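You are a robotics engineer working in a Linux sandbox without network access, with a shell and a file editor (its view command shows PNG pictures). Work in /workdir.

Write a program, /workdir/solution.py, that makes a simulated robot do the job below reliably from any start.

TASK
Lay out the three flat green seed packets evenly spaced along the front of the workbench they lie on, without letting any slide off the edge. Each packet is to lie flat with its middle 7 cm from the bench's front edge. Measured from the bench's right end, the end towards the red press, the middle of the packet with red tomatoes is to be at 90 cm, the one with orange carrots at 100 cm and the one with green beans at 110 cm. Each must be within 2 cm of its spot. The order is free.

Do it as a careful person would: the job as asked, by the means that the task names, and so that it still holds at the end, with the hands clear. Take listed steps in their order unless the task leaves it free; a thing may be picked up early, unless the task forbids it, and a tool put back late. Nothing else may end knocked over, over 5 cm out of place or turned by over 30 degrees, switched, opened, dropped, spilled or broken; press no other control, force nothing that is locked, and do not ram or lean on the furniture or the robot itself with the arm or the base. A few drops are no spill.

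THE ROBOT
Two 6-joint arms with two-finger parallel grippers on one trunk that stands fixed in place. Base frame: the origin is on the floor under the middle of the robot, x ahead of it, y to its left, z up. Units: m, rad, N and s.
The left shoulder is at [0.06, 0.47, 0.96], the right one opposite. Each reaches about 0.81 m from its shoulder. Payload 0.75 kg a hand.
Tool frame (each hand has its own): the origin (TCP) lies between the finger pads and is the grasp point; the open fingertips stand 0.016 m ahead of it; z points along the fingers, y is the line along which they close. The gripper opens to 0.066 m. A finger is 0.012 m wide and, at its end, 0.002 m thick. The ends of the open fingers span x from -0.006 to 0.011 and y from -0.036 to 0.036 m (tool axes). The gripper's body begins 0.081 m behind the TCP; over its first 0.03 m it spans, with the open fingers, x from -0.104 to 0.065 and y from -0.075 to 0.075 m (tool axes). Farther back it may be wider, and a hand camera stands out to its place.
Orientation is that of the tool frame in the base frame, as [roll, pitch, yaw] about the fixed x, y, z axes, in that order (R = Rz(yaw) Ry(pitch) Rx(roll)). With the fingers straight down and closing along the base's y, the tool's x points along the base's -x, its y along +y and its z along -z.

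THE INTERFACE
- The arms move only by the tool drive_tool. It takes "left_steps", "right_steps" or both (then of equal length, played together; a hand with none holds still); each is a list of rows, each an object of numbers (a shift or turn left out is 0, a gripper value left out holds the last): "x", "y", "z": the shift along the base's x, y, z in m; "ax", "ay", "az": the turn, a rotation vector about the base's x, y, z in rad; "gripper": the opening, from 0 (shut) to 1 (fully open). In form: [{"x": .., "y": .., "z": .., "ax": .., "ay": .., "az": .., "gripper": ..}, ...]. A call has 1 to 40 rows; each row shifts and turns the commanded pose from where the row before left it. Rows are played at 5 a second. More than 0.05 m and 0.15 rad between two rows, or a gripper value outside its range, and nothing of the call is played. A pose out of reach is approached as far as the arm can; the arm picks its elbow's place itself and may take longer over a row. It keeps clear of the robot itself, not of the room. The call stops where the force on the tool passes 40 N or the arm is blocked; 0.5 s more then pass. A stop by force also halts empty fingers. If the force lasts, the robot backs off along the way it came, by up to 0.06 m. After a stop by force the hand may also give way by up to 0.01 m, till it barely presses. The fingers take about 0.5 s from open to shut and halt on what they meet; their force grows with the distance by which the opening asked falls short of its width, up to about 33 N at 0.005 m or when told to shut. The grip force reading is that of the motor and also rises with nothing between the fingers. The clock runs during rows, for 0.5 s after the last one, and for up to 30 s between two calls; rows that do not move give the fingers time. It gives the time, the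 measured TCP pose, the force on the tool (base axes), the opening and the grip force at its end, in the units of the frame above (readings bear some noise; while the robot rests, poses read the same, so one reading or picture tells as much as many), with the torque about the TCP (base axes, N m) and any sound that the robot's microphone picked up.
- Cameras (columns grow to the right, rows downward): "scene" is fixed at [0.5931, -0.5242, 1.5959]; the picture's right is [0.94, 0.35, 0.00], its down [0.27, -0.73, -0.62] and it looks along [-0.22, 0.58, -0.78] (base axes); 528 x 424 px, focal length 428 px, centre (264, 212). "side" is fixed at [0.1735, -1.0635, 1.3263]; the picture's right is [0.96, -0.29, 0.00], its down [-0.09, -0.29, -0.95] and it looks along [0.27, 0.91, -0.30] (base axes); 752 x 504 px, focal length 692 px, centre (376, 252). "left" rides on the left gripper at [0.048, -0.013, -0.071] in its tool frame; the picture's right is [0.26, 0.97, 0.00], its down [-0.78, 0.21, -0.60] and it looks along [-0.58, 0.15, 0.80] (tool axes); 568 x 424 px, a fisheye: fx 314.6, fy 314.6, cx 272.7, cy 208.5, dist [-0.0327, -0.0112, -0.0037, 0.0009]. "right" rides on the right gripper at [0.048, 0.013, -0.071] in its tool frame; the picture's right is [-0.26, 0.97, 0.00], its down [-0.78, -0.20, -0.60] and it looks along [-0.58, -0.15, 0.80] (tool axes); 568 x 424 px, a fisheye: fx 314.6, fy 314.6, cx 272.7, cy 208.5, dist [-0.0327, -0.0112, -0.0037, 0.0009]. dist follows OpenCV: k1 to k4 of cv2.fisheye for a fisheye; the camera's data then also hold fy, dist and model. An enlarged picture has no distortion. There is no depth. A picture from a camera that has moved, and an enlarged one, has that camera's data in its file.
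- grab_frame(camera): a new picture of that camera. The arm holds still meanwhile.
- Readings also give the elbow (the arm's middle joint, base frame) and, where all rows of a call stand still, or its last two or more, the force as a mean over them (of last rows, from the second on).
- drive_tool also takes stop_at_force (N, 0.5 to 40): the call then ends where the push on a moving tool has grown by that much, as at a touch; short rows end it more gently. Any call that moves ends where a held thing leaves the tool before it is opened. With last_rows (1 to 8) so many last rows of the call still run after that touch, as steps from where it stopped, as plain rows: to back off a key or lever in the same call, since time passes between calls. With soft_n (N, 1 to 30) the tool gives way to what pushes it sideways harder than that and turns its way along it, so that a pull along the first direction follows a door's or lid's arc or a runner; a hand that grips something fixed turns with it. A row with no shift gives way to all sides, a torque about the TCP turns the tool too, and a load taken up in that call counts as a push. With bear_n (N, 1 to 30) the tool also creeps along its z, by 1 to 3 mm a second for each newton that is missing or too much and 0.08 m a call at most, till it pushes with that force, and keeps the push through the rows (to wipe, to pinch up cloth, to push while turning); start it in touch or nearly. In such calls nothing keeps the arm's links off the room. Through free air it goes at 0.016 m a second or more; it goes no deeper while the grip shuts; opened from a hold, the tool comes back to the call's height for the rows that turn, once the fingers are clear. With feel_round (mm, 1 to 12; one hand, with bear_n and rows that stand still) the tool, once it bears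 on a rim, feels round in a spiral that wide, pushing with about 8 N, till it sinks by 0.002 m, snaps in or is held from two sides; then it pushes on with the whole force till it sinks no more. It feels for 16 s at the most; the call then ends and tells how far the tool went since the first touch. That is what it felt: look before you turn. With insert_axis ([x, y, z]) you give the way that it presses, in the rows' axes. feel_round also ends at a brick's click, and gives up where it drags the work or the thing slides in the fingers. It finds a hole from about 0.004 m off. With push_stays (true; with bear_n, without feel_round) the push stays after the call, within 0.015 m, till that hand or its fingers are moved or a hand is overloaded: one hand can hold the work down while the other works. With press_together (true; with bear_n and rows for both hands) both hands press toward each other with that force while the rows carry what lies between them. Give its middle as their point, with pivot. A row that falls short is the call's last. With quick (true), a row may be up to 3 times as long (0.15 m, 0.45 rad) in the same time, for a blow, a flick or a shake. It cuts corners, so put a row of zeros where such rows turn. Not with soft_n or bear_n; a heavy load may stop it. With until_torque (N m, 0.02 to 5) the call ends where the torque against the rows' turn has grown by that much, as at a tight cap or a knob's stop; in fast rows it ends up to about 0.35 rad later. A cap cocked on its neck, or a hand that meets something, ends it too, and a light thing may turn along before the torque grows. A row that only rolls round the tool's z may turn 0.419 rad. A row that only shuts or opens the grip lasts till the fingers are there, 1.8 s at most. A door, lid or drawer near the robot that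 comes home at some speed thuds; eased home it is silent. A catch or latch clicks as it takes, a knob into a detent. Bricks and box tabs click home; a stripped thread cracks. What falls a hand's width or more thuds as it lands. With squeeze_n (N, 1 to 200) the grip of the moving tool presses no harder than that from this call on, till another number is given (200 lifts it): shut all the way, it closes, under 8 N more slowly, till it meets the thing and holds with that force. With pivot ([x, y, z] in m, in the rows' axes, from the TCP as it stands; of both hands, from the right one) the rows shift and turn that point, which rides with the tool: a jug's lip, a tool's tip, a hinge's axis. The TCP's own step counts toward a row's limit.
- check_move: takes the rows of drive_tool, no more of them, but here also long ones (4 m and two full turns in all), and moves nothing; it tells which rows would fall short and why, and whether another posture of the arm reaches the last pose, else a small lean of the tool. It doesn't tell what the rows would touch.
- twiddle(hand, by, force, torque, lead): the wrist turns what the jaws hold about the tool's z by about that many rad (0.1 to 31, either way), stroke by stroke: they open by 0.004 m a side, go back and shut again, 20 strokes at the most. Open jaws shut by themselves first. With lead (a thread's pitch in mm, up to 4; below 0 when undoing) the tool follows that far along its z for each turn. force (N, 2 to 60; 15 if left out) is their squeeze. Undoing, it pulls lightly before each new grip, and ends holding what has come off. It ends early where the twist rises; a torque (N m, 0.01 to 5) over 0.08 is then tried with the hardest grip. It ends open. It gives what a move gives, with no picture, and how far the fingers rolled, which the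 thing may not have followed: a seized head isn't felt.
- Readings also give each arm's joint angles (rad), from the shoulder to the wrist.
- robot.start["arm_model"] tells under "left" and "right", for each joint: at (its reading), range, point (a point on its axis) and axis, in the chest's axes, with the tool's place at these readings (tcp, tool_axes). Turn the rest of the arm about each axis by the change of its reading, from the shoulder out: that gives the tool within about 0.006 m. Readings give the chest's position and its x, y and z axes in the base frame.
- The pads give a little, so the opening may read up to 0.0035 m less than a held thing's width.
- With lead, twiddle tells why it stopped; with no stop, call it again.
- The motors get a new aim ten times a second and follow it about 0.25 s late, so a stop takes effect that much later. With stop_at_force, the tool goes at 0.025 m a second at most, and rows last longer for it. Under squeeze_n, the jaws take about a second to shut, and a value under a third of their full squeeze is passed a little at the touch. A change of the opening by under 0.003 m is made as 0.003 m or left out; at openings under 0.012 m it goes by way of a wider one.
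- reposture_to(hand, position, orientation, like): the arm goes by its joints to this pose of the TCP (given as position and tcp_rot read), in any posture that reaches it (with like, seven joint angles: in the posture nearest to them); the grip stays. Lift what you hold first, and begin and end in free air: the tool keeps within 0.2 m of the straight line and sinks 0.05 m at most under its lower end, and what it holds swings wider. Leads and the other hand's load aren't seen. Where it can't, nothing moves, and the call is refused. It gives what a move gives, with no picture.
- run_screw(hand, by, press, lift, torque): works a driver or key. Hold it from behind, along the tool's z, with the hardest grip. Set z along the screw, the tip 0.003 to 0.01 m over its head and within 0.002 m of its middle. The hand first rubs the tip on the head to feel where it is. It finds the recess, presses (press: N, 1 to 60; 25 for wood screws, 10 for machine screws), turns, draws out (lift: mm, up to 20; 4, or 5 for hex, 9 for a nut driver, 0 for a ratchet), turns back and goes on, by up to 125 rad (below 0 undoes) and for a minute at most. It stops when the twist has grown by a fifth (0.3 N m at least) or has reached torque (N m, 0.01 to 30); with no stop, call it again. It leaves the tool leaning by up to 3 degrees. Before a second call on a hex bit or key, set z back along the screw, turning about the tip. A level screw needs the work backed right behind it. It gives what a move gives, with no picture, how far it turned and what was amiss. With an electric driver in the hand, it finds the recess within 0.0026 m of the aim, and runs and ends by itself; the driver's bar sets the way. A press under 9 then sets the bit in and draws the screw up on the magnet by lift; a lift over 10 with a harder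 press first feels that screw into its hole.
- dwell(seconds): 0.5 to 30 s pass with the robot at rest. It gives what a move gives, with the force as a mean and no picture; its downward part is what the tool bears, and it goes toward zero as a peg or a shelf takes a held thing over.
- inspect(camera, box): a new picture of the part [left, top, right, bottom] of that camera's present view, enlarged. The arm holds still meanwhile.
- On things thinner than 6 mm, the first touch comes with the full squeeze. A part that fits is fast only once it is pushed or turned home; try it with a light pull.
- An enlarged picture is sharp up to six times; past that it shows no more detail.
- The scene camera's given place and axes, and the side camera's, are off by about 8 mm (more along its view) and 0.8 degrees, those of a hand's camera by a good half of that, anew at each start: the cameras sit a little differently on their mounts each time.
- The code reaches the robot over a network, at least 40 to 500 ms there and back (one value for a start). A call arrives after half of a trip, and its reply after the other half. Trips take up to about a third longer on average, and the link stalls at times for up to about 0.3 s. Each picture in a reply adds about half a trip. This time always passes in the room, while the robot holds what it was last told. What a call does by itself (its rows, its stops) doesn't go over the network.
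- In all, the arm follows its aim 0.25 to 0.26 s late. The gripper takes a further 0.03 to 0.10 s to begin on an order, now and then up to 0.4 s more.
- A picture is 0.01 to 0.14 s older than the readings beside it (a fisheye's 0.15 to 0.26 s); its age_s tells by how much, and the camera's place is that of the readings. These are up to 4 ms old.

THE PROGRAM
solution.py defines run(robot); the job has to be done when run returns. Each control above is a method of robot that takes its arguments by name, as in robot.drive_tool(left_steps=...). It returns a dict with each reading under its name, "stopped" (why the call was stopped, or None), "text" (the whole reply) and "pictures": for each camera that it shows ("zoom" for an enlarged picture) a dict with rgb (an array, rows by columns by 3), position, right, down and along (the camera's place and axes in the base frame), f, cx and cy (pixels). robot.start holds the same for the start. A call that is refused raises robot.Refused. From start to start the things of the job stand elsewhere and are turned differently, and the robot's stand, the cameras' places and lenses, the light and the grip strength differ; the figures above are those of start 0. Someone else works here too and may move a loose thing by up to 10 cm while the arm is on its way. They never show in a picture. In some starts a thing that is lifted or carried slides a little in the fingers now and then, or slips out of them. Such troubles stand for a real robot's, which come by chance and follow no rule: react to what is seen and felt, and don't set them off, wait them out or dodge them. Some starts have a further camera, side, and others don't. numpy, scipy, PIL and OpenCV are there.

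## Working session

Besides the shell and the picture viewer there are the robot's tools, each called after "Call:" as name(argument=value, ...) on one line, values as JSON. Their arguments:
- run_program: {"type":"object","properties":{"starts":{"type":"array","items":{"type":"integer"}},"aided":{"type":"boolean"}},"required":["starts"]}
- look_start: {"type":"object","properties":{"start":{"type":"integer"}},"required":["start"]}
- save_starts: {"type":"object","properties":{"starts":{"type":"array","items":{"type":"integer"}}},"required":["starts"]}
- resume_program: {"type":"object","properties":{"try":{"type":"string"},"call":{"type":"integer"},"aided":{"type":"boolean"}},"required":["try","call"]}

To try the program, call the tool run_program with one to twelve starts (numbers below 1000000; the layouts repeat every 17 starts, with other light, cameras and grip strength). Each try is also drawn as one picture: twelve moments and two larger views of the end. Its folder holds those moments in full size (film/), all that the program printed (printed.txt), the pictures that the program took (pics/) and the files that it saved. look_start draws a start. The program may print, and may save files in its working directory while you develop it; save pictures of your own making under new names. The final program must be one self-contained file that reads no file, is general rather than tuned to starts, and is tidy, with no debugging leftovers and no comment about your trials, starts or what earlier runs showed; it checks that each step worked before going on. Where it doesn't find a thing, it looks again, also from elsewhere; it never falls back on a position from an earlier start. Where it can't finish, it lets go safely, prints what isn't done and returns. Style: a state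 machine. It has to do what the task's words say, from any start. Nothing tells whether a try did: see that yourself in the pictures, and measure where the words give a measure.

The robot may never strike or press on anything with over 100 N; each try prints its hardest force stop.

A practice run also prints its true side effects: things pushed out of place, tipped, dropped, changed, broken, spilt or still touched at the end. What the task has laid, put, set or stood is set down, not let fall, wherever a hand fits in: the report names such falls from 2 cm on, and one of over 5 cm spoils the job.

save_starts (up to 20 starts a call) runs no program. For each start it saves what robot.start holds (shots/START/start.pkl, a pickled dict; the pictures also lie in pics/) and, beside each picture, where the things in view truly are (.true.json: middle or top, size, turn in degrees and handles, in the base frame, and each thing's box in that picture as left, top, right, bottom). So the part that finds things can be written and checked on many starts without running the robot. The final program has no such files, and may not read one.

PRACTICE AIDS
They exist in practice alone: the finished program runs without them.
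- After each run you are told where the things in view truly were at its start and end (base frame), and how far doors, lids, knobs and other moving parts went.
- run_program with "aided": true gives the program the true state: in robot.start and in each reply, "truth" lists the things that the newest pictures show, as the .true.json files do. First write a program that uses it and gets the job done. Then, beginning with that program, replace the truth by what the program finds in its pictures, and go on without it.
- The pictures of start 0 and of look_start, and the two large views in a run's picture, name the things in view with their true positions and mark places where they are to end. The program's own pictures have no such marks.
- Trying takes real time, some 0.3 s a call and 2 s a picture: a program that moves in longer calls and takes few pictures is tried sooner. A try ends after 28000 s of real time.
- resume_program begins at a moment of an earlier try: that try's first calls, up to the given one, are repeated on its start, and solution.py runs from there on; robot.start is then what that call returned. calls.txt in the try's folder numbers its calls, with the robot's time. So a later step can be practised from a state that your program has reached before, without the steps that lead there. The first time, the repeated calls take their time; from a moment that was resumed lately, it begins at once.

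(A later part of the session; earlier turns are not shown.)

View /tmp/m_side0.png

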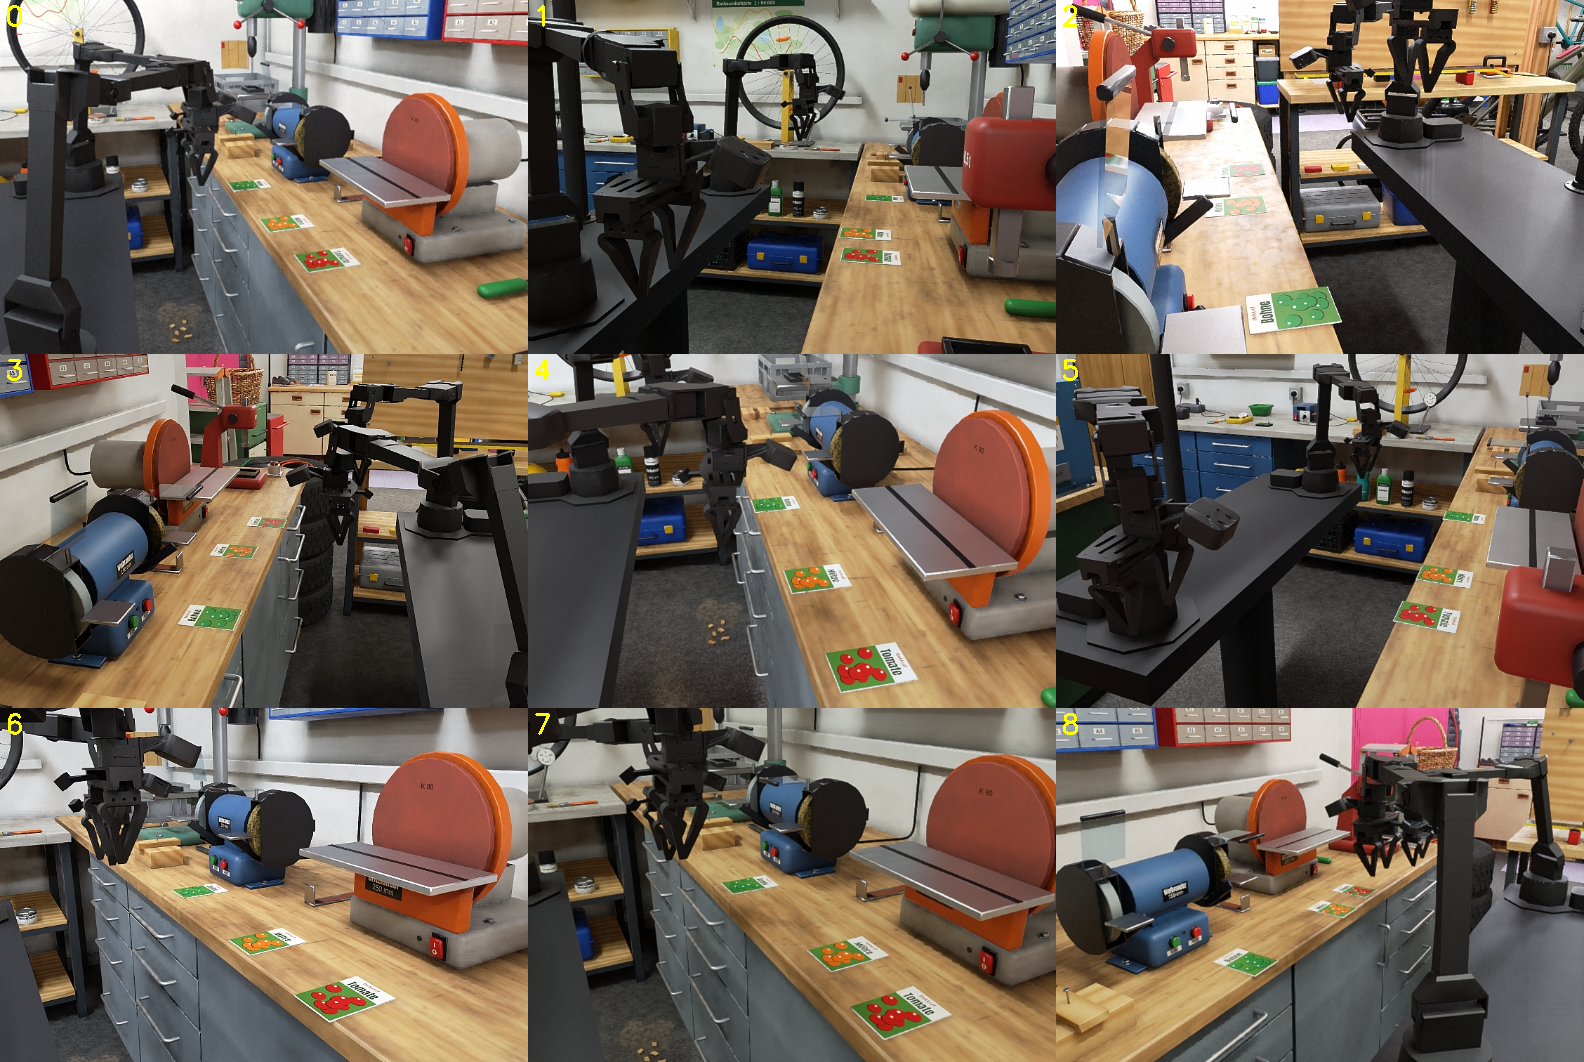

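View /tmp/m_right0.png

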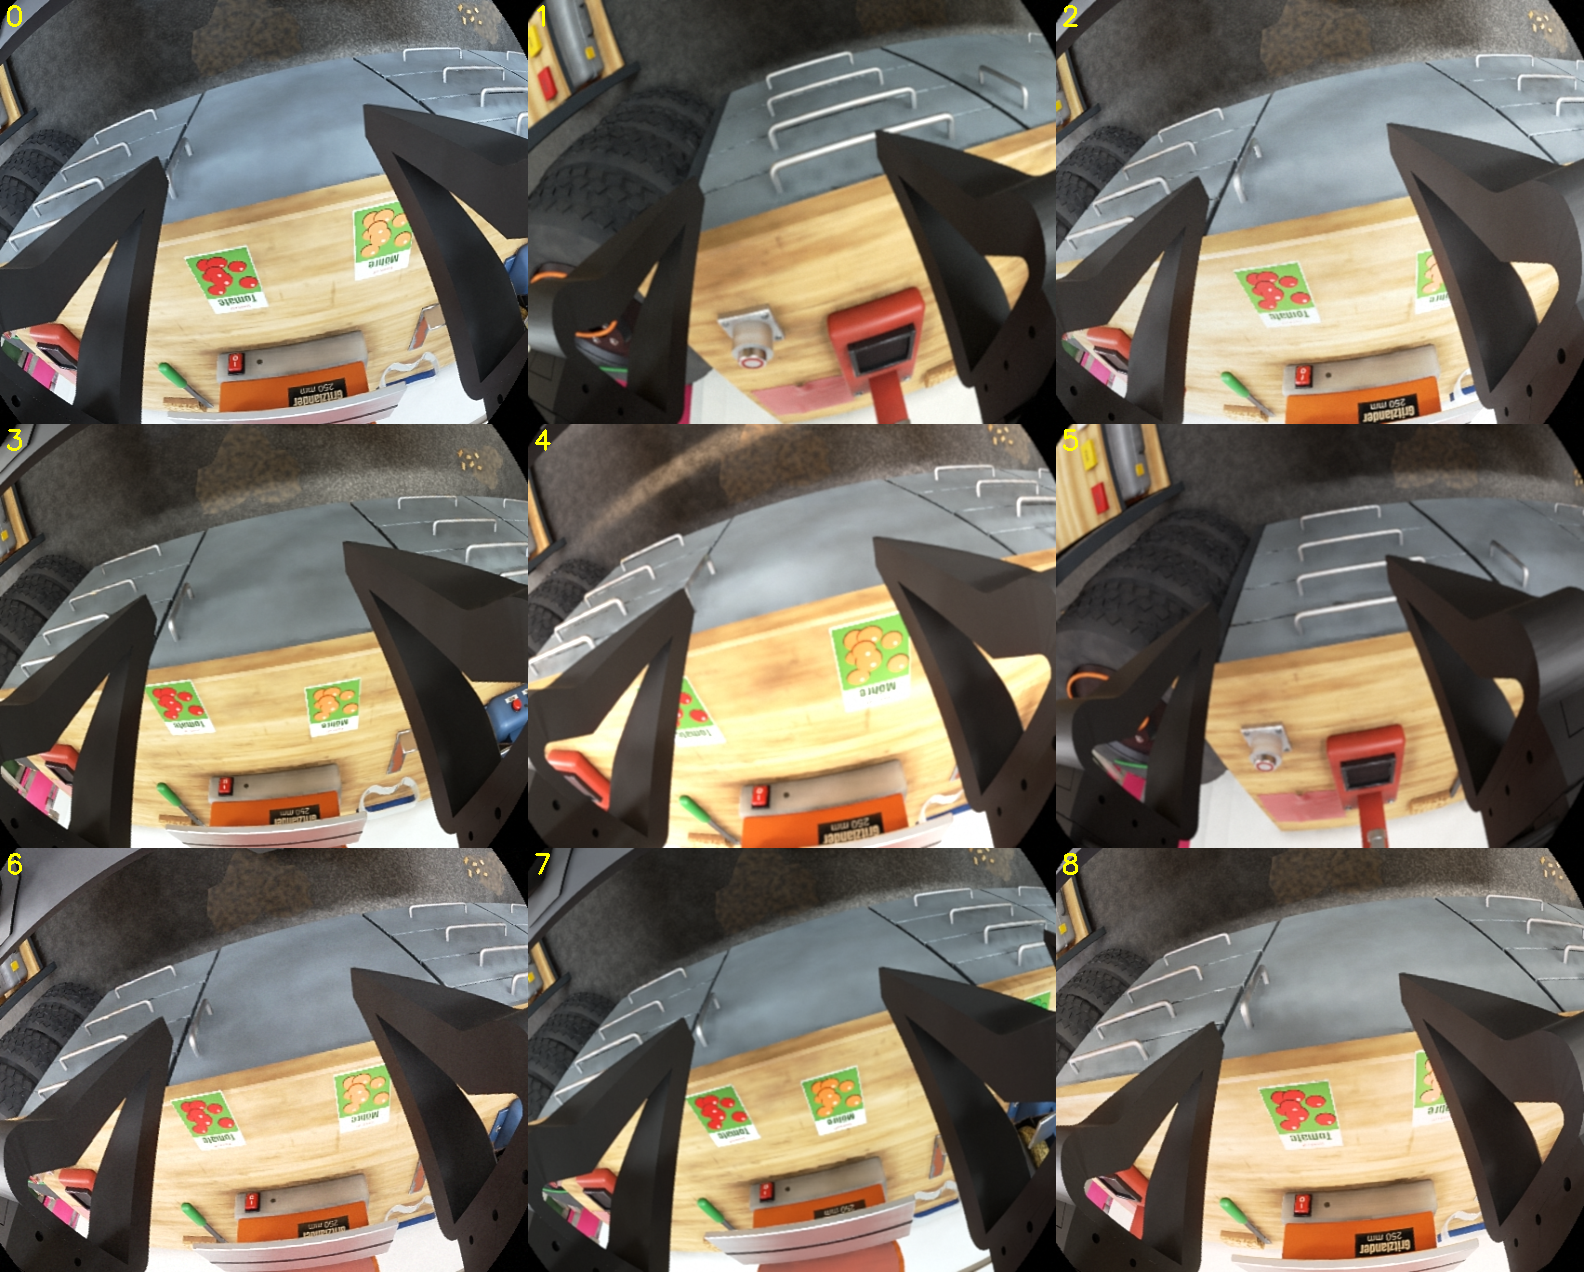

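```bash
cd /workdir; mkdir -p dev; cat > dev/common.py <<'E'
import numpy as np, pickle, time, os
from scipy.spatial.transform import Rotation as Rot
DOWN=np.diag([-1.,1,-1])
def rpy(r): return Rot.from_euler('xyz',r).as_matrix()
def toolR(tilt,head,roll=0.):
    """fingers lean by tilt from straight down toward heading"""
    return Rot.from_euler('z',head).as_matrix()@Rot.from_euler('y',-tilt).as_matrix()@DOWN@Rot.from_euler('z',roll).as_matrix()
class Rec:
    def __init__(s,robot):
        s.r=robot; s.log=[('start',{},robot.start)]; s.last=robot.start
        s.cmd={h:(np.array(robot.start[h+'_position']),rpy(robot.start[h+'_tcp_rot'])) for h in('left','right')}
    def call(s,name,**k):
        t=time.time()
        o=getattr(s.r,name)(**k); s.log.append((name,k,o))
        if 'left_position' in o: s.last=o
        return o
    def pose(s,h): return np.array(s.last[h+'_position']),rpy(s.last[h+'_tcp_rot'])
    def rows(s,h,p,R,step=0.04,ang=0.12,n=None,grip=None):
        p0,R0=s.cmd[h]; d=np.array(p)-p0; w=Rot.from_matrix(R@R0.T).as_rotvec()
        n=n or max(1,int(np.ceil(max(np.linalg.norm(d)/step,np.linalg.norm(w)/ang))))
        r=dict(zip(('x','y','z','ax','ay','az'),map(float,np.r_[d,w]/n)))
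        if grip is not None: r['gripper']=grip
        s.cmd[h]=(np.array(p,float),R)
        return [dict(r) for _ in range(n)]
    def move(s,h,p,R,step=0.04,grip=None,still=1,**k):
        rows=s.rows(h,p,R,step,grip=grip)+[{'x':0.}]*still
        while rows:
            o=s.call('drive_tool',**{h+'_steps':rows[:40]},**k); rows=rows[40:]
        q,Q=s.pose(h)
        print(h,'to',np.round(p,3),'err mm',np.round((q-p)*1e3,1),'deg',np.round(np.degrees(Rot.from_matrix(Q@R.T).as_rotvec()),1),'F',o[h+'_ft_force'],'stop',o['stopped'],'t',o['clock'],list(o.get('pictures',{})))
        return o
    def save(s,n='log.pkl'): pickle.dump(s.log,open(n,'wb'))
E
cat > dev/exp1.py <<'E'
def run(robot):
    s=Rec(robot)
    try:
        p,R=s.pose('left')
        o=s.move('left',[0.33,0.42,1.15],DOWN); print(o['text'])
        o=s.call('grab_frame',camera='left'); print(o['text'], o.keys())
        for y in(-0.1,-0.28,-0.46,-0.64,-0.82):
            s.move('right',[0.35,y,1.12],DOWN); s.call('grab_frame',camera='right')
        s.call('grab_frame',camera='scene')
        s.move('right',[0.36,-0.88,1.02],toolR(0,-0.5),grip=0.); s.call('grab_frame',camera='right')
        s.move('right',[0.40,-0.7,1.05],toolR(-0.3,0),grip=0.); s.call('grab_frame',camera='right')
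        for y in(0.3,0.15,0.0):
            s.move('left',[0.35,y,1.12],DOWN); s.call('grab_frame',camera='left')
        s.call('inspect',camera='left',box=[150,150,400,340])
        print(s.log[-1][2]['text'])
    finally:
        s.save()
E
cat dev/common.py dev/exp1.py > solution.py
```

```text
(no output)
```

Call:
run_program(starts=[0], aided=true)

```text
start 0: the program ran to its end; ended at 23 s after 24 calls; force stops 0; side effects: none; picture: runs/003_start0/film.png
truly, at the start (base frame, m): seed packet middle [0.547, -0.035, 0.861], turned -90.0 degrees; machine bench top [0.55, 0.03, 0.86], turned -90.0 degrees; seed packet middle [0.562, -0.239, 0.861], turned -90.0 degrees; seed packet middle [0.537, 0.27, 0.861], turned -90.0 degrees; wire wheel shield middle [0.617, 0.2, 1.105], turned to -0.0 degrees (shut 0.0, open 80.0); bench grinder stop button middle [0.648, 0.32, 0.91], slid to -0.0 (shut 0.0, open 0.003); bench grinder start button middle [0.648, 0.38, 0.91], slid to -0.0 (shut 0.0, open 0.003); wire wheel middle [0.73, 0.2, 1.01], turned to 0.0 degrees (shut 0.0, open 360.0); grinding wheel shield middle [0.662, 0.5, 1.159], turned to 80.0 degrees (shut 0.0, open 80.0); disc sander power switch middle [0.723, -0.28, 0.889], turned to -9.0 degrees (shut -9.0, open 9.0)
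truly, at the end (base frame, m): seed packet middle [0.547, -0.035, 0.861], turned -90.0 degrees; machine bench top [0.55, 0.03, 0.86], turned -90.0 degrees; seed packet middle [0.562, -0.239, 0.861], turned -90.0 degrees; seed packet middle [0.537, 0.27, 0.861], turned -90.0 degrees; pressed bearing middle [0.61, -0.85, 0.91], slid to 0.0 (shut 0.0, open 0.011); wire wheel shield middle [0.617, 0.2, 1.105], turned to -0.0 degrees (shut 0.0, open 80.0); bearing housing middle [0.61, -0.85, 0.882], turned -90.0 degrees; wire wheel middle [0.73, 0.2, 1.01], turned to 0.0 degrees (shut 0.0, open 360.0); machine bench top right drawer middle [0.685, -0.645, 0.737], slid to 0.0 (shut 0.0, open 0.424); bench grinder stop button middle [0.648, 0.32, 0.91], slid to -0.0 (shut 0.0, open 0.003)
truly, parts that move: wire wheel shield turns from 0 (shut) to 80 (open) degrees: -0 at the start, -0 to -0 on the way, -0 at the end; bench grinder stop button slides from 0 (shut) to 3 (open) mm: -0 at the start, -0 to -0 on the way, -0 at the end; bench grinder start button slides from 0 (shut) to 3 (open) mm: -0 at the start, -0 to -0 on the way, -0 at the end; wire wheel turns from 0 (shut) to 360 (open) degrees: 0 at the start, 0 to 0 on the way, 0 at the end; grinding wheel shield turns from 0 (shut) to 80 (open) degrees: 80 at the start, 80 to 80 on the way, 80 at the end; disc sander power switch turns from -9 (shut) to 9 (open) degrees: -9 at the start, -9 to -9 on the way, -9 at the end; nail slides from 0 (shut) to 23 (open) mm: 0 at the start, 0 to 0 on the way, 0 at the end; grinding wheel turns from 0 (shut) to 360 (open) degrees: 0 at the start, 0 to 0 on the way, 0 at the end
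left to [0.33 0.42 1.15] err mm [ 3.3 -1.  -2.8] deg [-0.   1.3  0.1] F [0.1, -1.2, -7.6] stop None t 2.2 []
clock: 2.2
left_position: [0.3333, 0.419, 1.1472]
left_tcp_rot: [-3.141, -0.023, -3.14]
left_ft_force: [0.1, -1.2, -7.6]
left_ft_torque: [0.12, -0.1, 0.08]
left_finger_gap: 0.0661
left_grip_force: 0.0
left_joint angles: [0.182, -0.216, 0.0, 1.515, 0.005, 1.868, 0.185]
left_elbow: [0.054, 0.471, 1.266]
right_position: [0.3251, -0.1404, 1.0415]
right_tcp_rot: [-3.136, -0.005, -3.14]
right_ft_force: [-1.2, -0.7, -0.5]
right_ft_torque: [0.1, 0.01, 0.01]
right_finger_gap: 0.0661
right_grip_force: 0.0
right_joint angles: [0.894, 0.223, 0.0, 1.342, 0.0, 1.585, 0.89]
right_elbow: [0.1379, -0.3728, 1.2391]
left joints allow a turn about the tool's z of: [3.142, -2.793]
chest position: [-0.0001, 0.0002, 0.9599]
chest axes: [[1.0, 0.0, 0.0], [0.0, 1.0, 0.0], [0.0, 0.0, 1.0]]
taken dict_keys(['stopped', 'text', 'taken', 'truth', 'pictures'])
right to [ 0.35 -0.1   1.12] err mm [ 1.2 -0.8  3. ] deg [ 0.2 -0.1  0.2] F [-14.7, -20.8, -16.4] stop None t 4.0 []
right to [ 0.35 -0.28  1.12] err mm [ 3.4  4.  -3.3] deg [-0.4  1.1 -0. ] F [12.9, 10.3, 9.9] stop None t 6.1 []
right to [ 0.35 -0.46  1.12] err mm [4.3 0.5 0.5] deg [0.7 1.  0. ] F [12.8, 0.4, 7.0] stop None t 8.2 []
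right to [ 0.35 -0.64  1.12] err mm [-0.8  1.2  4.4] deg [ 1.  -0.1 -0. ] F [-10.9, 7.8, -9.9] stop None t 10.4 []
right to [ 0.35 -0.82  1.12] err mm [1.3 0.1 4.2] deg [ 1.4 -0.1 -0.1] F [-15.1, 19.6, -16.3] stop None t 12.5 []
right to [ 0.36 -0.88  1.02] err mm [-0.1  1.3  5.9] deg [ 0.7 -0.7  0.7] F [2.2, -2.4, 7.8] stop None t 14.9 []
right to [ 0.4  -0.7   1.05] err mm [ 3.2 -2.9 -9.6] deg [ 2.1  0.9 -0.7] F [18.5, -12.0, 3.6] stop None t 17.0 []
left to [0.35 0.3  1.12] err mm [-2.2  2.8  2.5] deg [-0.2 -0.   0. ] F [-11.1, 8.4, -10.7] stop None t 18.9 []
left to [0.35 0.15 1.12] err mm [0.2 0.9 2.8] deg [-0.1 -0.4 -0. ] F [-14.3, 16.6, -15.4] stop None t 20.9 []
left to [0.35 0.   1.12] err mm [ 6.1 73.5  2.9] deg [-2.1 -2.  -0.1] F [-10.1, 14.2, -20.2] stop None t 22.2 []
1.98 times; it has an f, cx and cy of its own
```

```bash
cd /workdir; ls -R runs/003_start0; cat runs/003_start0/calls.txt | cut -c1-200 | head -30; cat > dev/sheet.py <<'E'
import sys,cv2,numpy as np,glob,os
def sheet(files,out,cols=3,w=568,h=424):
    ims=[]
    for f in files:
        im=cv2.imread(f); k=min(w/im.shape[1],h/im.shape[0]); im=cv2.resize(im,None,fx=k,fy=k,interpolation=cv2.INTER_AREA)
        c=np.zeros((h,w,3),np.uint8); c[:im.shape[0],:im.shape[1]]=im[:h,:w]
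        cv2.putText(c,os.path.basename(f)[:-4],(5,18),0,0.55,(0,255,255),2); ims.append(c)
    while len(ims)%cols: ims.append(np.zeros_like(ims[0]))
    cv2.imwrite(out,np.vstack([np.hstack(ims[i:i+cols]) for i in range(0,len(ims),cols)]))
if __name__=='__main__': sheet(sys.argv[2:],sys.argv[1])
E
python3 dev/sheet.py /tmp/s.png $(ls runs/003_start0/pics/*.png | grep -v 000_ | head -12)
```

```text
runs/003_start0:
calls.txt
film
film.png
log.pkl
pics
printed.txt
solution.py

runs/003_start0/film:
00_0s.png
01_0s.png
02_6s.png
03_6s.png
04_12s.png
05_12s.png
06_13s.png
07_13s.png
08_19s.png
09_19s.png
10_23s.png
11_23s.png

runs/003_start0/pics:
000_left.json
000_left.png
000_right.json
000_right.png
000_scene.json
000_scene.png
000_side.json
000_side.png
002_left.json
002_left.png
004_right.json
004_right.png
007_right.json
007_right.png
009_right.json
009_right.png
011_right.json
011_right.png
014_right.json
014_right.png
015_scene.json
015_scene.png
017_right.json
017_right.png
019_right.json
019_right.png
022_left.json
022_left.png
024_left.json
024_left.png
026_left.json
026_left.png
027_zoom.json
027_zoom.png
1 2.2 s drive_tool
2 2.4 s grab_frame
3 4.0 s drive_tool
4 4.1 s grab_frame
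5 6.1 s drive_tool
6 6.2 s grab_frame
7 8.2 s drive_tool
8 8.4 s grab_frame
9 10.4 s drive_tool
10 10.5 s grab_frame
11 12.5 s drive_tool
12 12.7 s grab_frame
13 12.9 s grab_frame
14 14.9 s drive_tool
15 15.1 s grab_frame
16 17.0 s drive_tool
17 17.2 s grab_frame
18 18.9 s drive_tool
19 19.1 s grab_frame
20 20.9 s drive_tool
21 21.0 s grab_frame
22 22.2 s drive_tool
23 22.4 s grab_frame
24 22.7 s inspect
```

View /tmp/s.png

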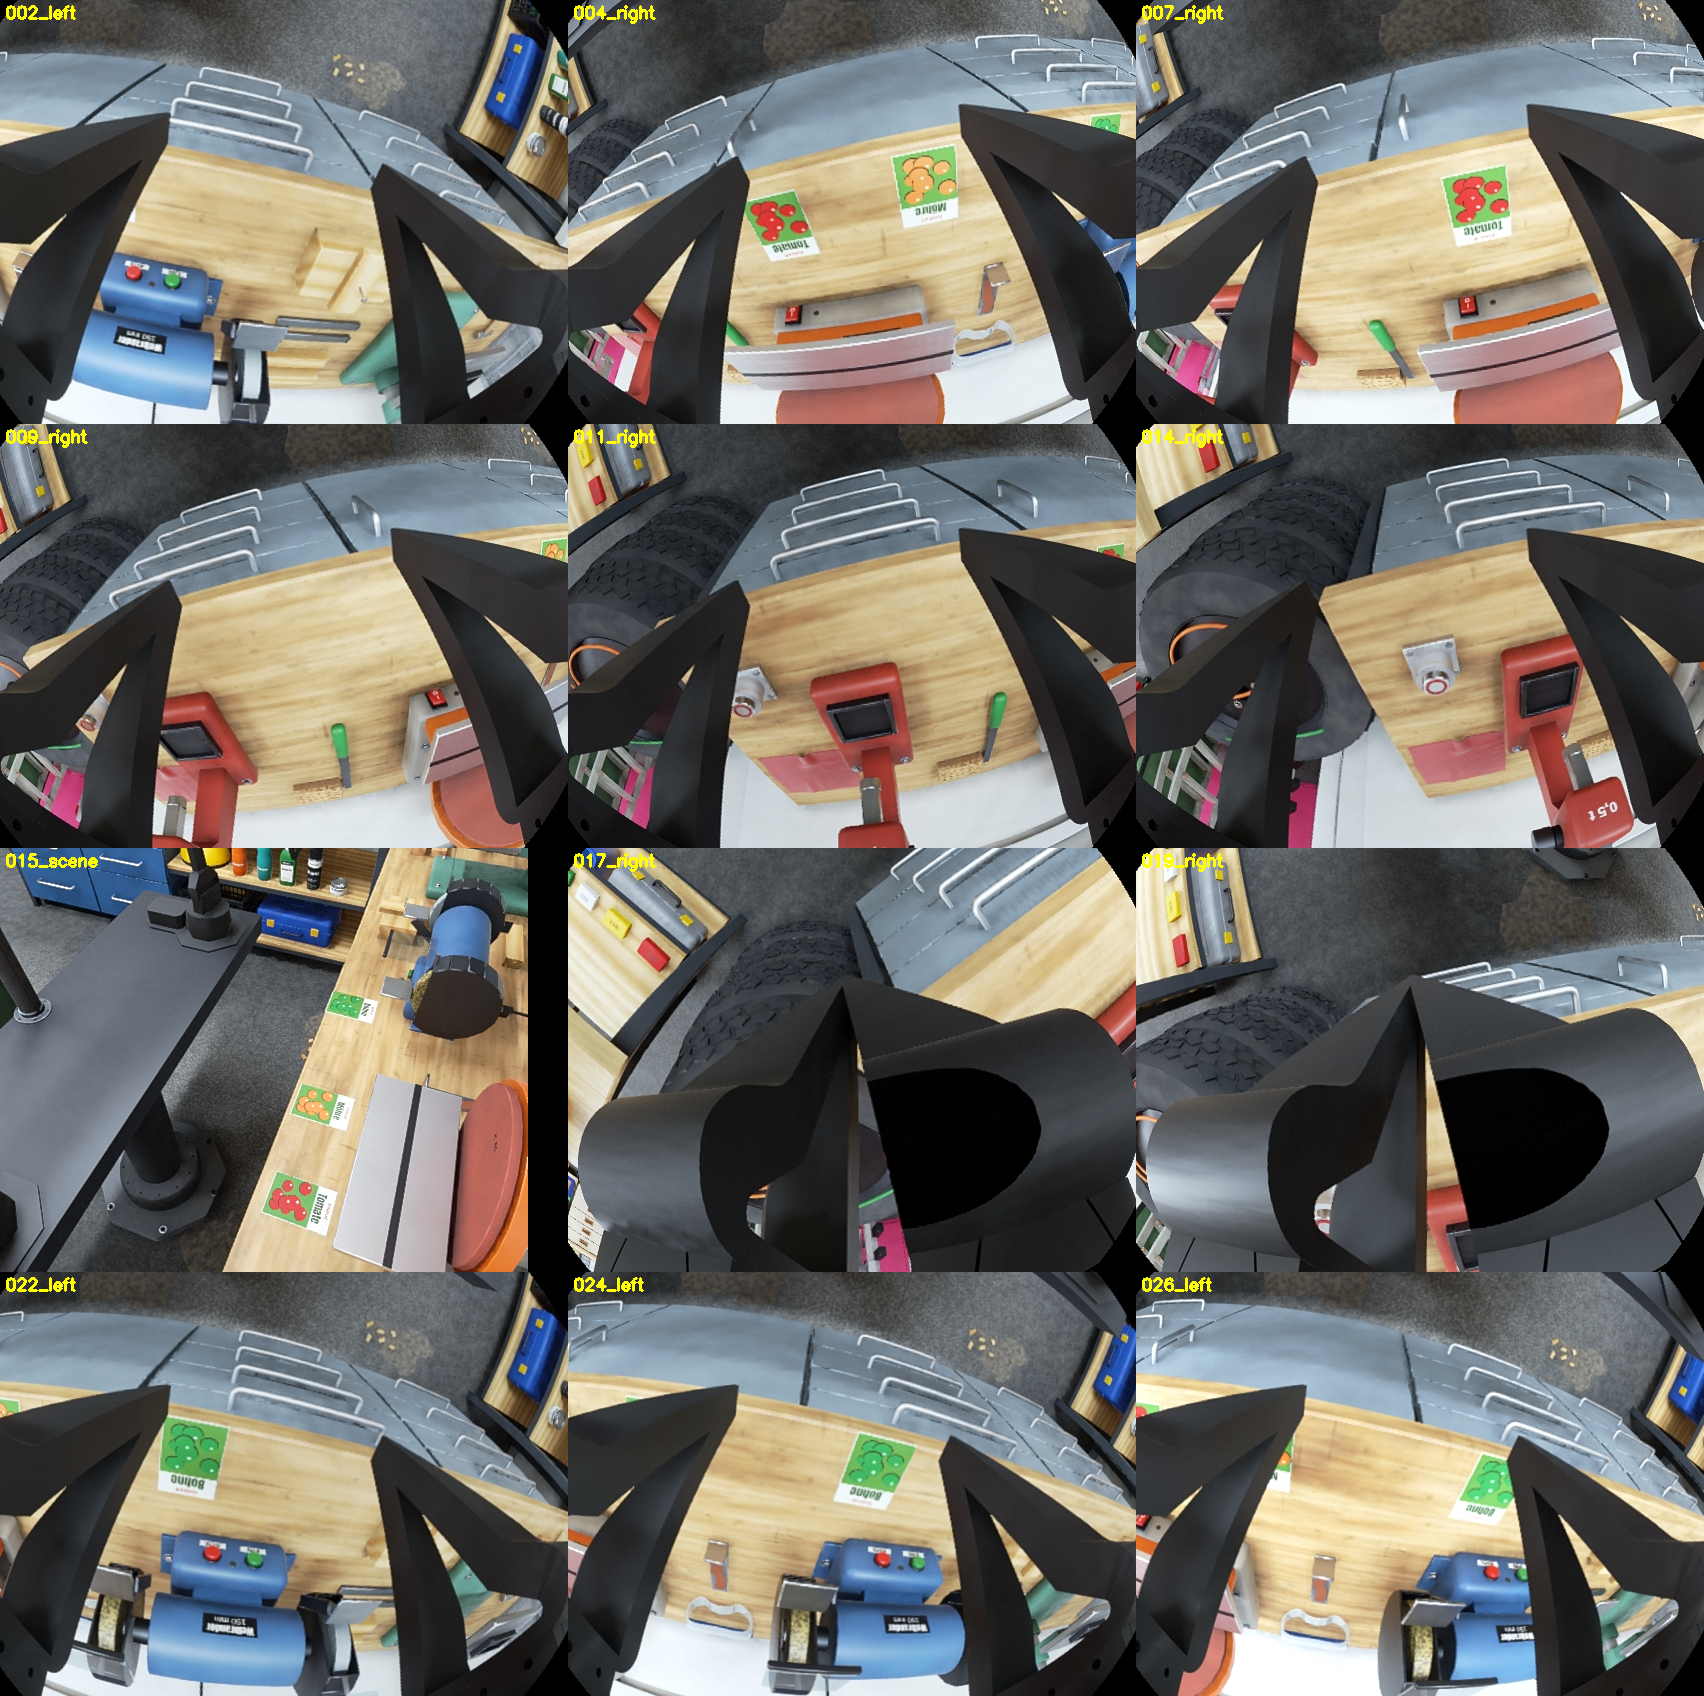

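```bash
cd /workdir; cat > dev/cam.py <<'E'
import numpy as np, cv2, pickle
from scipy.spatial.transform import Rotation as Rot
class Cam:
    def __init__(s,p):
        s.rgb=p['rgb']; s.c=np.array(p['position'],float)
        R=np.array([p['right'],p['down'],p['along']],float).T
        u,_,v=np.linalg.svd(R); s.R=u@v
        s.f=p['f']; s.fy=p.get('fy',p['f']); s.cx=p['cx']; s.cy=p['cy']
        s.k=np.array(p['dist']) if p.get('model')=='fisheye' else None
        s.c0=s.c.copy(); s.R0=s.R.copy()
    def pix(s,q):
        if s.k is None: a=q[...,:2]/np.maximum(q[...,2:],1e-6)
        else:
            r=np.hypot(q[...,0],q[...,1])+1e-12; t=np.arctan2(r,q[...,2]); t2=t*t
            a=q[...,:2]*(t*(1+t2*(s.k[0]+t2*(s.k[1]+t2*(s.k[2]+t2*s.k[3]))))/r)[...,None]
        return a*[s.f,s.fy]+[s.cx,s.cy]
    def project(s,X): return s.pix((np.asarray(X)-s.c)@s.R)
    def local(s,uv):
        a=(np.asarray(uv,float)-[s.cx,s.cy])/[s.f,s.fy]
        if s.k is None:
            d=np.concatenate([a,np.ones_like(a[...,:1])],-1); return d/np.linalg.norm(d,axis=-1,keepdims=True)
        r=np.hypot(a[...,0],a[...,1])+1e-12; t=r.copy()
        for _ in range(8):
            t2=t*t; t=r/(1+t2*(s.k[0]+t2*(s.k[1]+t2*(s.k[2]+t2*s.k[3]))))
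        return np.concatenate([a*(np.sin(t)/r)[...,None],np.cos(t)[...,None]],-1)
    def ray(s,uv): return s.local(uv)@s.R.T
    def onplane(s,uv,z):
        d=s.ray(uv); return s.c+d*((z-s.c[2])/d[...,2])[...,None]
    def ortho(s,x0,x1,y0,y1,z,res):
        xs=np.arange(x1,x0,-res); ys=np.arange(y1,y0,-res)
        X=np.stack(list(np.meshgrid(xs,ys,indexing='ij'))+[np.full((len(xs),len(ys)),z)],-1)
        uv=s.project(X).astype(np.float32)
        return cv2.remap(s.rgb,uv[...,0],uv[...,1],cv2.INTER_LINEAR)
def pics(path):
    out=[]
    for n,k,o in pickle.load(open(path,'rb')):
        if 'left_position' in o: last=o
        for name,p in o.get('pictures',{}).items():
            c=Cam(p); c.name=name; c.state=last; c.truth=o.get('truth'); out.append(c)
    return out
E
cat > /tmp/a.py <<'E'
import sys; sys.path.insert(0,'dev')
from cam import *
cs=pics('runs/003_start0/log.pkl')
rows=[]
for i,c in enumerate(cs):
    if i in(3,11,12,4,16): continue
    res=0.002
    im=c.ortho(0.4,0.8,-1.1,0.5,0.86,res)[:,:,::-1].copy()
    P=lambda x,y:(int(round((0.5-y)/res)),int(round((0.8-x)/res)))
    for x,y in((.547,-.035),(.562,-.239),(.537,.27)): cv2.rectangle(im,P(x-.0575,y-.04),P(x+.0575,y+.04),(255,0,255),1)
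    cv2.line(im,P(.48,.5),P(.48,-.97),(255,0,0),1);cv2.line(im,P(.8,-.97),P(.48,-.97),(255,0,0),1)
    cv2.putText(im,f'{i} {c.name}',(5,20),0,.6,(0,255,255),2); rows.append(im)
print(len(rows))
if len(rows)%2: rows.append(rows[0]*0)
cv2.imwrite('/tmp/s.png',np.vstack([np.hstack(rows[i:i+2]) for i in range(0,len(rows),2)]))
E
python3 /tmp/a.py
```

```text
12
```

View /tmp/s.png

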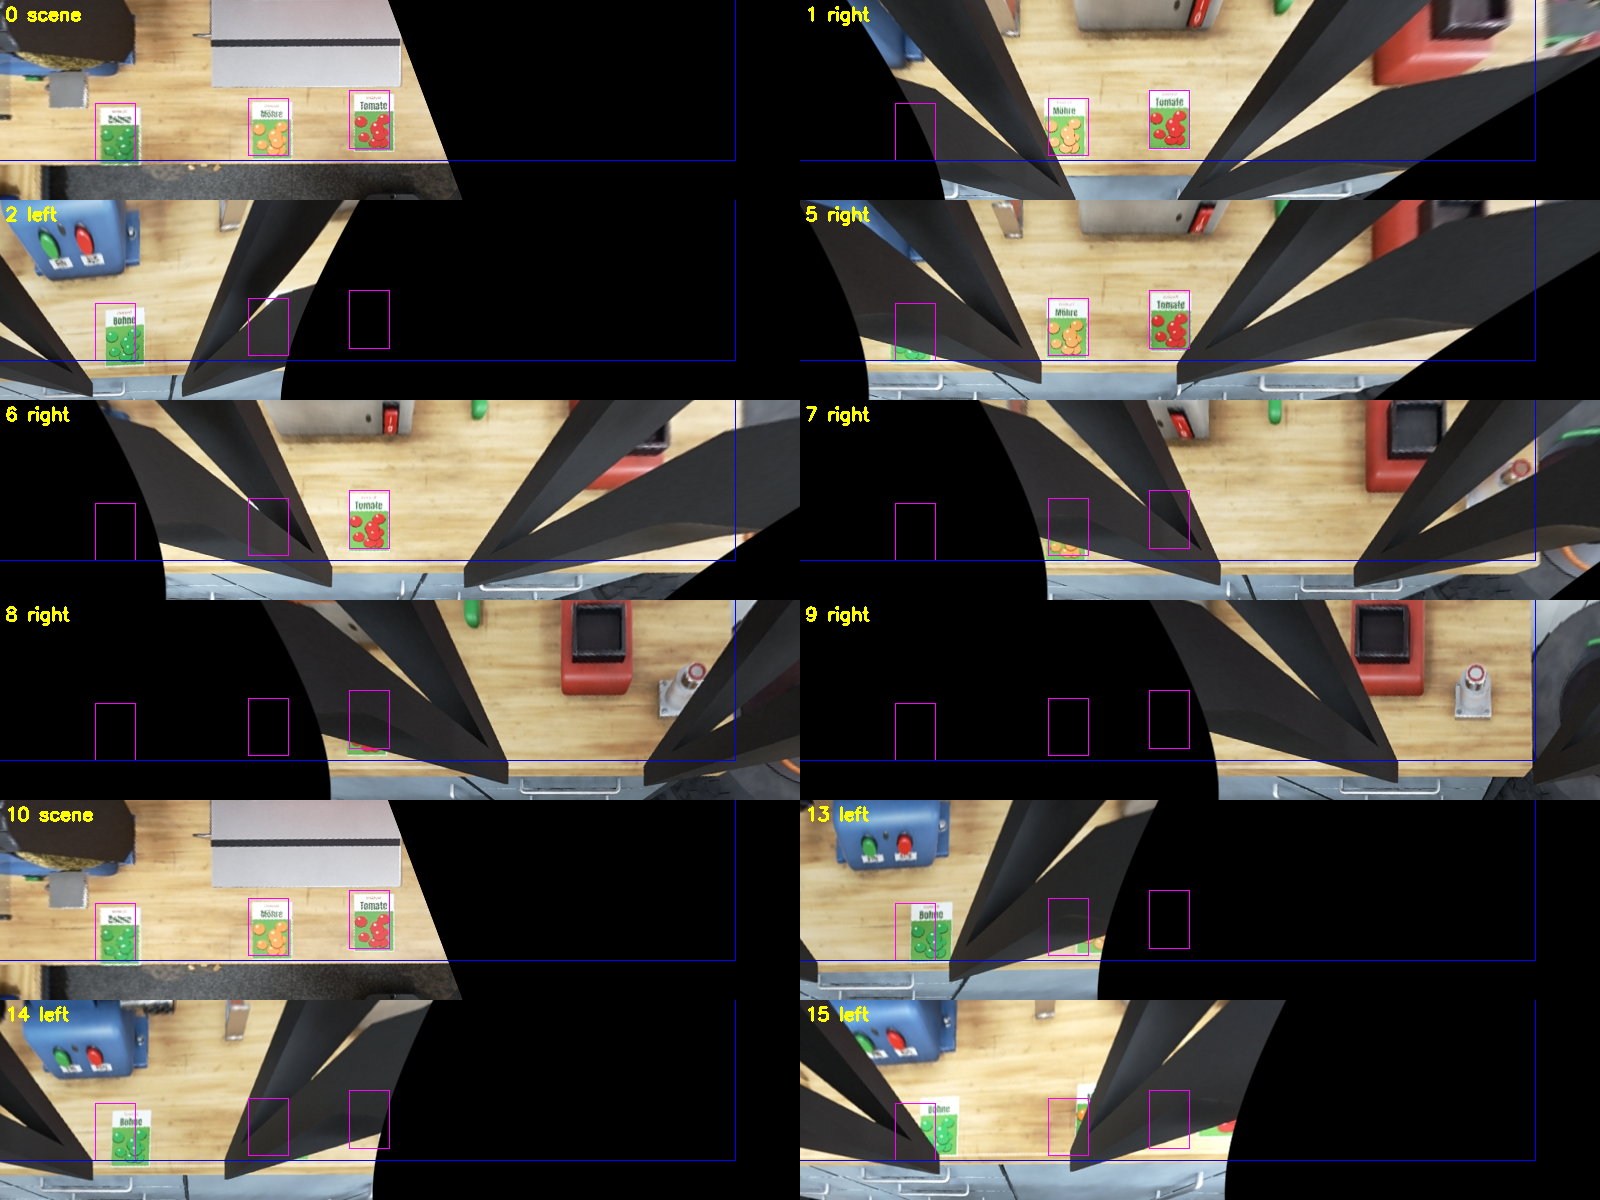

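```bash
cd /workdir; cat > dev/exp2.py <<'E'
def pk(o): return [(t['centre'],t['yaw'],t['tilt']) for t in o.get('truth',[]) if t['name']=='seed packet']
def run(robot):
    s=Rec(robot)
    def show(tag,h):
        o=s.last; print('  ',tag,o[h+'_position'],np.round(s.cmd[h][0],4),o[h+'_ft_force'],o['stopped'],o['clock'],o.get('sound'))
    try:
        P=sorted(p[0][::-1][1:] for p in pk(robot.start))
        (ty,tx),(cy,cx),(by,bx)=P
        b=[t for t in robot.start['truth'] if t['name']=='machine bench'][0]['top']
        # left: bean, shut fingers, position steps
        h='left'; R=toolR(0.7,-0.3); tip=R@np.array([0.008,0,0.016])
        s.move(h,np.array([0.42,by,0.96]),R,grip=0.)
        s.move(h,np.array([bx,by,0.89])-tip,R)
        s.call('grab_frame',camera='left'); s.call('grab_frame',camera='side')
        for i in range(16):
            s.cmd[h]=(s.cmd[h][0]+[0,0,-0.003],R)
            s.call('drive_tool',left_steps=[{'z':-0.003},{'x':0.},{'x':0.}]); show(i,h)
            if s.pose(h)[0][2]-s.cmd[h][0][2]>0.012: break
        s.call('grab_frame',camera='left'); o=s.call('grab_frame',camera='side'); print(pk(o))
        d=np.array([b[0]-bx,b[1]+0.1-by,0])
        for i in range(4):
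            s.move(h,s.cmd[h][0]+d/4,R,step=0.01); show('drag',h)
            o=s.call('grab_frame',camera='scene'); print(pk(o))
        s.move(h,s.cmd[h][0]+[0,0,0.04],R,step=0.01)
        s.move(h,[0.35,0.3,1.0],R)
        o=s.call('grab_frame',camera='scene'); print(pk(o))
        # right: carrot, half-open fingers, stop at force + bear
        h='right'; R=toolR(0.7,0.0); tip=R@np.array([0.008,0,0.016])
        s.move(h,np.array([0.42,cy,0.96]),R,grip=0.6)
        s.move(h,np.array([cx,cy,0.89])-tip,R)
        s.call('grab_frame',camera='right'); s.call('grab_frame',camera='side')
        o=s.call('drive_tool',right_steps=[{'z':-0.003}]*16,stop_at_force=5); print(o['text'])
        s.call('grab_frame',camera='right'); s.call('grab_frame',camera='side')
        o=s.call('drive_tool',right_steps=[{'z':0.}]*3,bear_n=5,insert_axis=[0,0,-1]); print(o['text'])
        d=np.array([b[0]-cx,b[1]-cy,0])/8
        o=s.call('drive_tool',right_steps=[{'x':d[0],'y':d[1]}]*8,bear_n=5,insert_axis=[0,0,-1]); print(o['text'])
        s.call('grab_frame',camera='right');o=s.call('grab_frame',camera='scene'); print(pk(o))
        o=s.call('drive_tool',right_steps=[{'z':0.01}]*4); show('up',h)
        o=s.call('drive_tool',right_steps=[{'x':-0.04,'z':0.01}]*4); show('back',h)
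        o=s.call('grab_frame',camera='scene'); print(pk(o))
    finally:
        s.save()
E
cat dev/common.py dev/exp2.py > solution.py
```

```text
(no output)
```

Call:
run_program(starts=[0], aided=true)

```text
start 0: the program ran to its end; ended at 46 s after 43 calls; force stops 0; side effects: none; picture: runs/004_start0/film.png
truly, at the start (base frame, m): seed packet middle [0.547, -0.035, 0.861], turned -90.0 degrees; machine bench top [0.55, 0.03, 0.86], turned -90.0 degrees; seed packet middle [0.562, -0.239, 0.861], turned -90.0 degrees; seed packet middle [0.537, 0.27, 0.861], turned -90.0 degrees; wire wheel shield middle [0.617, 0.2, 1.105], turned to -0.0 degrees (shut 0.0, open 80.0); bench grinder stop button middle [0.648, 0.32, 0.91], slid to -0.0 (shut 0.0, open 0.003); bench grinder start button middle [0.648, 0.38, 0.91], slid to -0.0 (shut 0.0, open 0.003); wire wheel middle [0.73, 0.2, 1.01], turned to 0.0 degrees (shut 0.0, open 360.0); grinding wheel shield middle [0.662, 0.5, 1.159], turned to 80.0 degrees (shut 0.0, open 80.0); disc sander power switch middle [0.723, -0.28, 0.889], turned to -9.0 degrees (shut -9.0, open 9.0)
truly, at the end (base frame, m): seed packet middle [0.505, -0.033, 0.861], turned -88.0 degrees; machine bench top [0.55, 0.03, 0.86], turned -90.0 degrees; seed packet middle [0.562, -0.239, 0.861], turned -90.0 degrees; seed packet middle [0.549, 0.137, 0.861], turned -90.0 degrees; wire wheel shield middle [0.617, 0.2, 1.105], turned to -0.0 degrees (shut 0.0, open 80.0); bench grinder start button middle [0.648, 0.38, 0.91], slid to -0.0 (shut 0.0, open 0.003); wire wheel middle [0.73, 0.2, 1.01], turned to 0.0 degrees (shut 0.0, open 360.0); grinding wheel shield middle [0.662, 0.5, 1.159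], turned to 80.0 degrees (shut 0.0, open 80.0); angle bracket middle [0.807, 0.07, 0.883], turned 0.0 degrees; grinding wheel middle [0.73, 0.5, 1.01], turned to 0.0 degrees (shut 0.0, open 360.0); nailed joint middle [0.59, 0.65, 0.893], turned -90.0 degrees; machine bench top middle drawer middle [0.685, 0.435, 0.737], slid to 0.0 (shut 0.0, open 0.424); disc sander power switch middle [0.723, -0.28, 0.889], turned to -9.0 degrees (shut -9.0, open 9.0)
truly, parts that move: wire wheel shield turns from 0 (shut) to 80 (open) degrees: -0 at the start, -0 to -0 on the way, -0 at the end; bench grinder stop button slides from 0 (shut) to 3 (open) mm: -0 at the start, -0 to -0 on the way, -0 at the end; bench grinder start button slides from 0 (shut) to 3 (open) mm: -0 at the start, -0 to -0 on the way, -0 at the end; wire wheel turns from 0 (shut) to 360 (open) degrees: 0 at the start, 0 to 0 on the way, 0 at the end; grinding wheel shield turns from 0 (shut) to 80 (open) degrees: 80 at the start, 80 to 80 on the way, 80 at the end; disc sander power switch turns from -9 (shut) to 9 (open) degrees: -9 at the start, -9 to -9 on the way, -9 at the end; machine bench top middle drawer slides from 0 (shut) to 424 (open) mm: 0 at the start, 0 to 0 on the way, 0 at the end; grinding wheel turns from 0 (shut) to 360 (open) degrees: 0 at the start, 0 to 0 on the way, 0 at the end
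 joints allow a turn about the tool's z of: [1.92, -4.189]
chest position: [-0.0001, 0.0002, 0.9599]
chest axes: [[1.0, 0.0, 0.0], [0.0, 1.0, 0.0], [0.0, 0.0, 1.0]]
stopped in row 6 (right hand): the force on the tool changed by as much as was asked; the commanded pose now lies on the row's line, as far along as the tool got
clock: 40.5
left_position: [0.3503, 0.2968, 1.0003]
left_tcp_rot: [-3.138, 0.693, 2.834]
left_ft_force: [0.8, 1.4, -1.8]
left_mean force: [0.42, 1.56, -1.43]
left_ft_torque: [-0.29, -0.14, -0.07]
left_finger_gap: 0.0
left_grip_force: 24.1
left_joint angles: [0.67, -0.412, 0.0, 2.34, -0.414, 0.593, 0.634]
left_elbow: [0.009, 0.511, 1.2589]
right_position: [0.5398, -0.0357, 0.8966]
right_tcp_rot: [3.14, 0.698, -3.129]
right_ft_force: [5.9, 8.3, 3.7]
right_mean force: [4.05, 5.51, 1.92]
right_ft_torque: [-0.28, 0.31, -0.26]
right_finger_gap: 0.0399
right_grip_force: 0.0
right_joint angles: [0.888, 0.848, 0.0, 0.939, -0.641, 0.969, 1.141]
right_elbow: [0.227, -0.265, 1.114]
right joints allow a turn about the tool's z of: [1.92, -4.189]
chest position: [-0.0001, 0.0002, 0.9599]
chest axes: [[1.0, 0.0, 0.0], [0.0, 1.0, 0.0], [0.0, 0.0, 1.0]]
clock: 42.7
left_position: [0.3503, 0.2968, 1.0004]
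left_tcp_rot: [-3.138, 0.693, 2.834]
left_ft_force: [0.8, 0.7, -0.5]
left_ft_torque: [-0.22, -0.12, -0.07]
left_finger_gap: 0.0
left_grip_force: 25.0
left_joint angles: [0.672, -0.412, 0.0, 2.34, -0.414, 0.593, 0.634]
left_elbow: [0.009, 0.511, 1.2589]
right_position: [0.5466, 0.0155, 0.882]
right_tcp_rot: [3.135, 0.71, -3.136]
right_ft_force: [-9.5, -15.7, 3.7]
right_ft_torque: [0.17, -0.27, 0.17]
right_finger_gap: 0.0403
right_grip_force: 0.2
right_joint angles: [0.935, 1.197, 0.0, 0.309, -0.585, 1.218, 1.014]
right_elbow: [0.2389, -0.2281, 1.0138]
right hand out of reach, approached as far as the arm can: row 7 (row 7: joint 2 at its end (1 is at the shoulder); short by 0.001 m and 0.0 rad)
right joints allow a turn about the tool's z of: [1.92, -4.014]
chest position: [-0.0001, 0.0002, 0.9599]
chest axes: [[1.0, 0.0, 0.0], [0.0, 1.0, 0.0], [0.0, 0.0, 1.0]]
[([0.549, -0.028, 0.861], -90.0, 0), ([0.562, -0.239, 0.861], -90.0, 0), ([0.549, 0.137, 0.861], -90.0, 0)]
   up [0.5462, 0.0162, 0.8832] [ 0.5428 -0.035   0.9074] [-7.4, -9.7, -0.1] None 44.0 None
   back [0.3892, 0.0163, 0.9117] [ 0.5428 -0.035   0.9074] [9.5, 21.0, -3.6] None 45.6 None
[([0.505, -0.033, 0.861], -88.0, 0), ([0.562, -0.239, 0.861], -90.0, 0), ([0.549, 0.137, 0.861], -90.0, 0)]
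```

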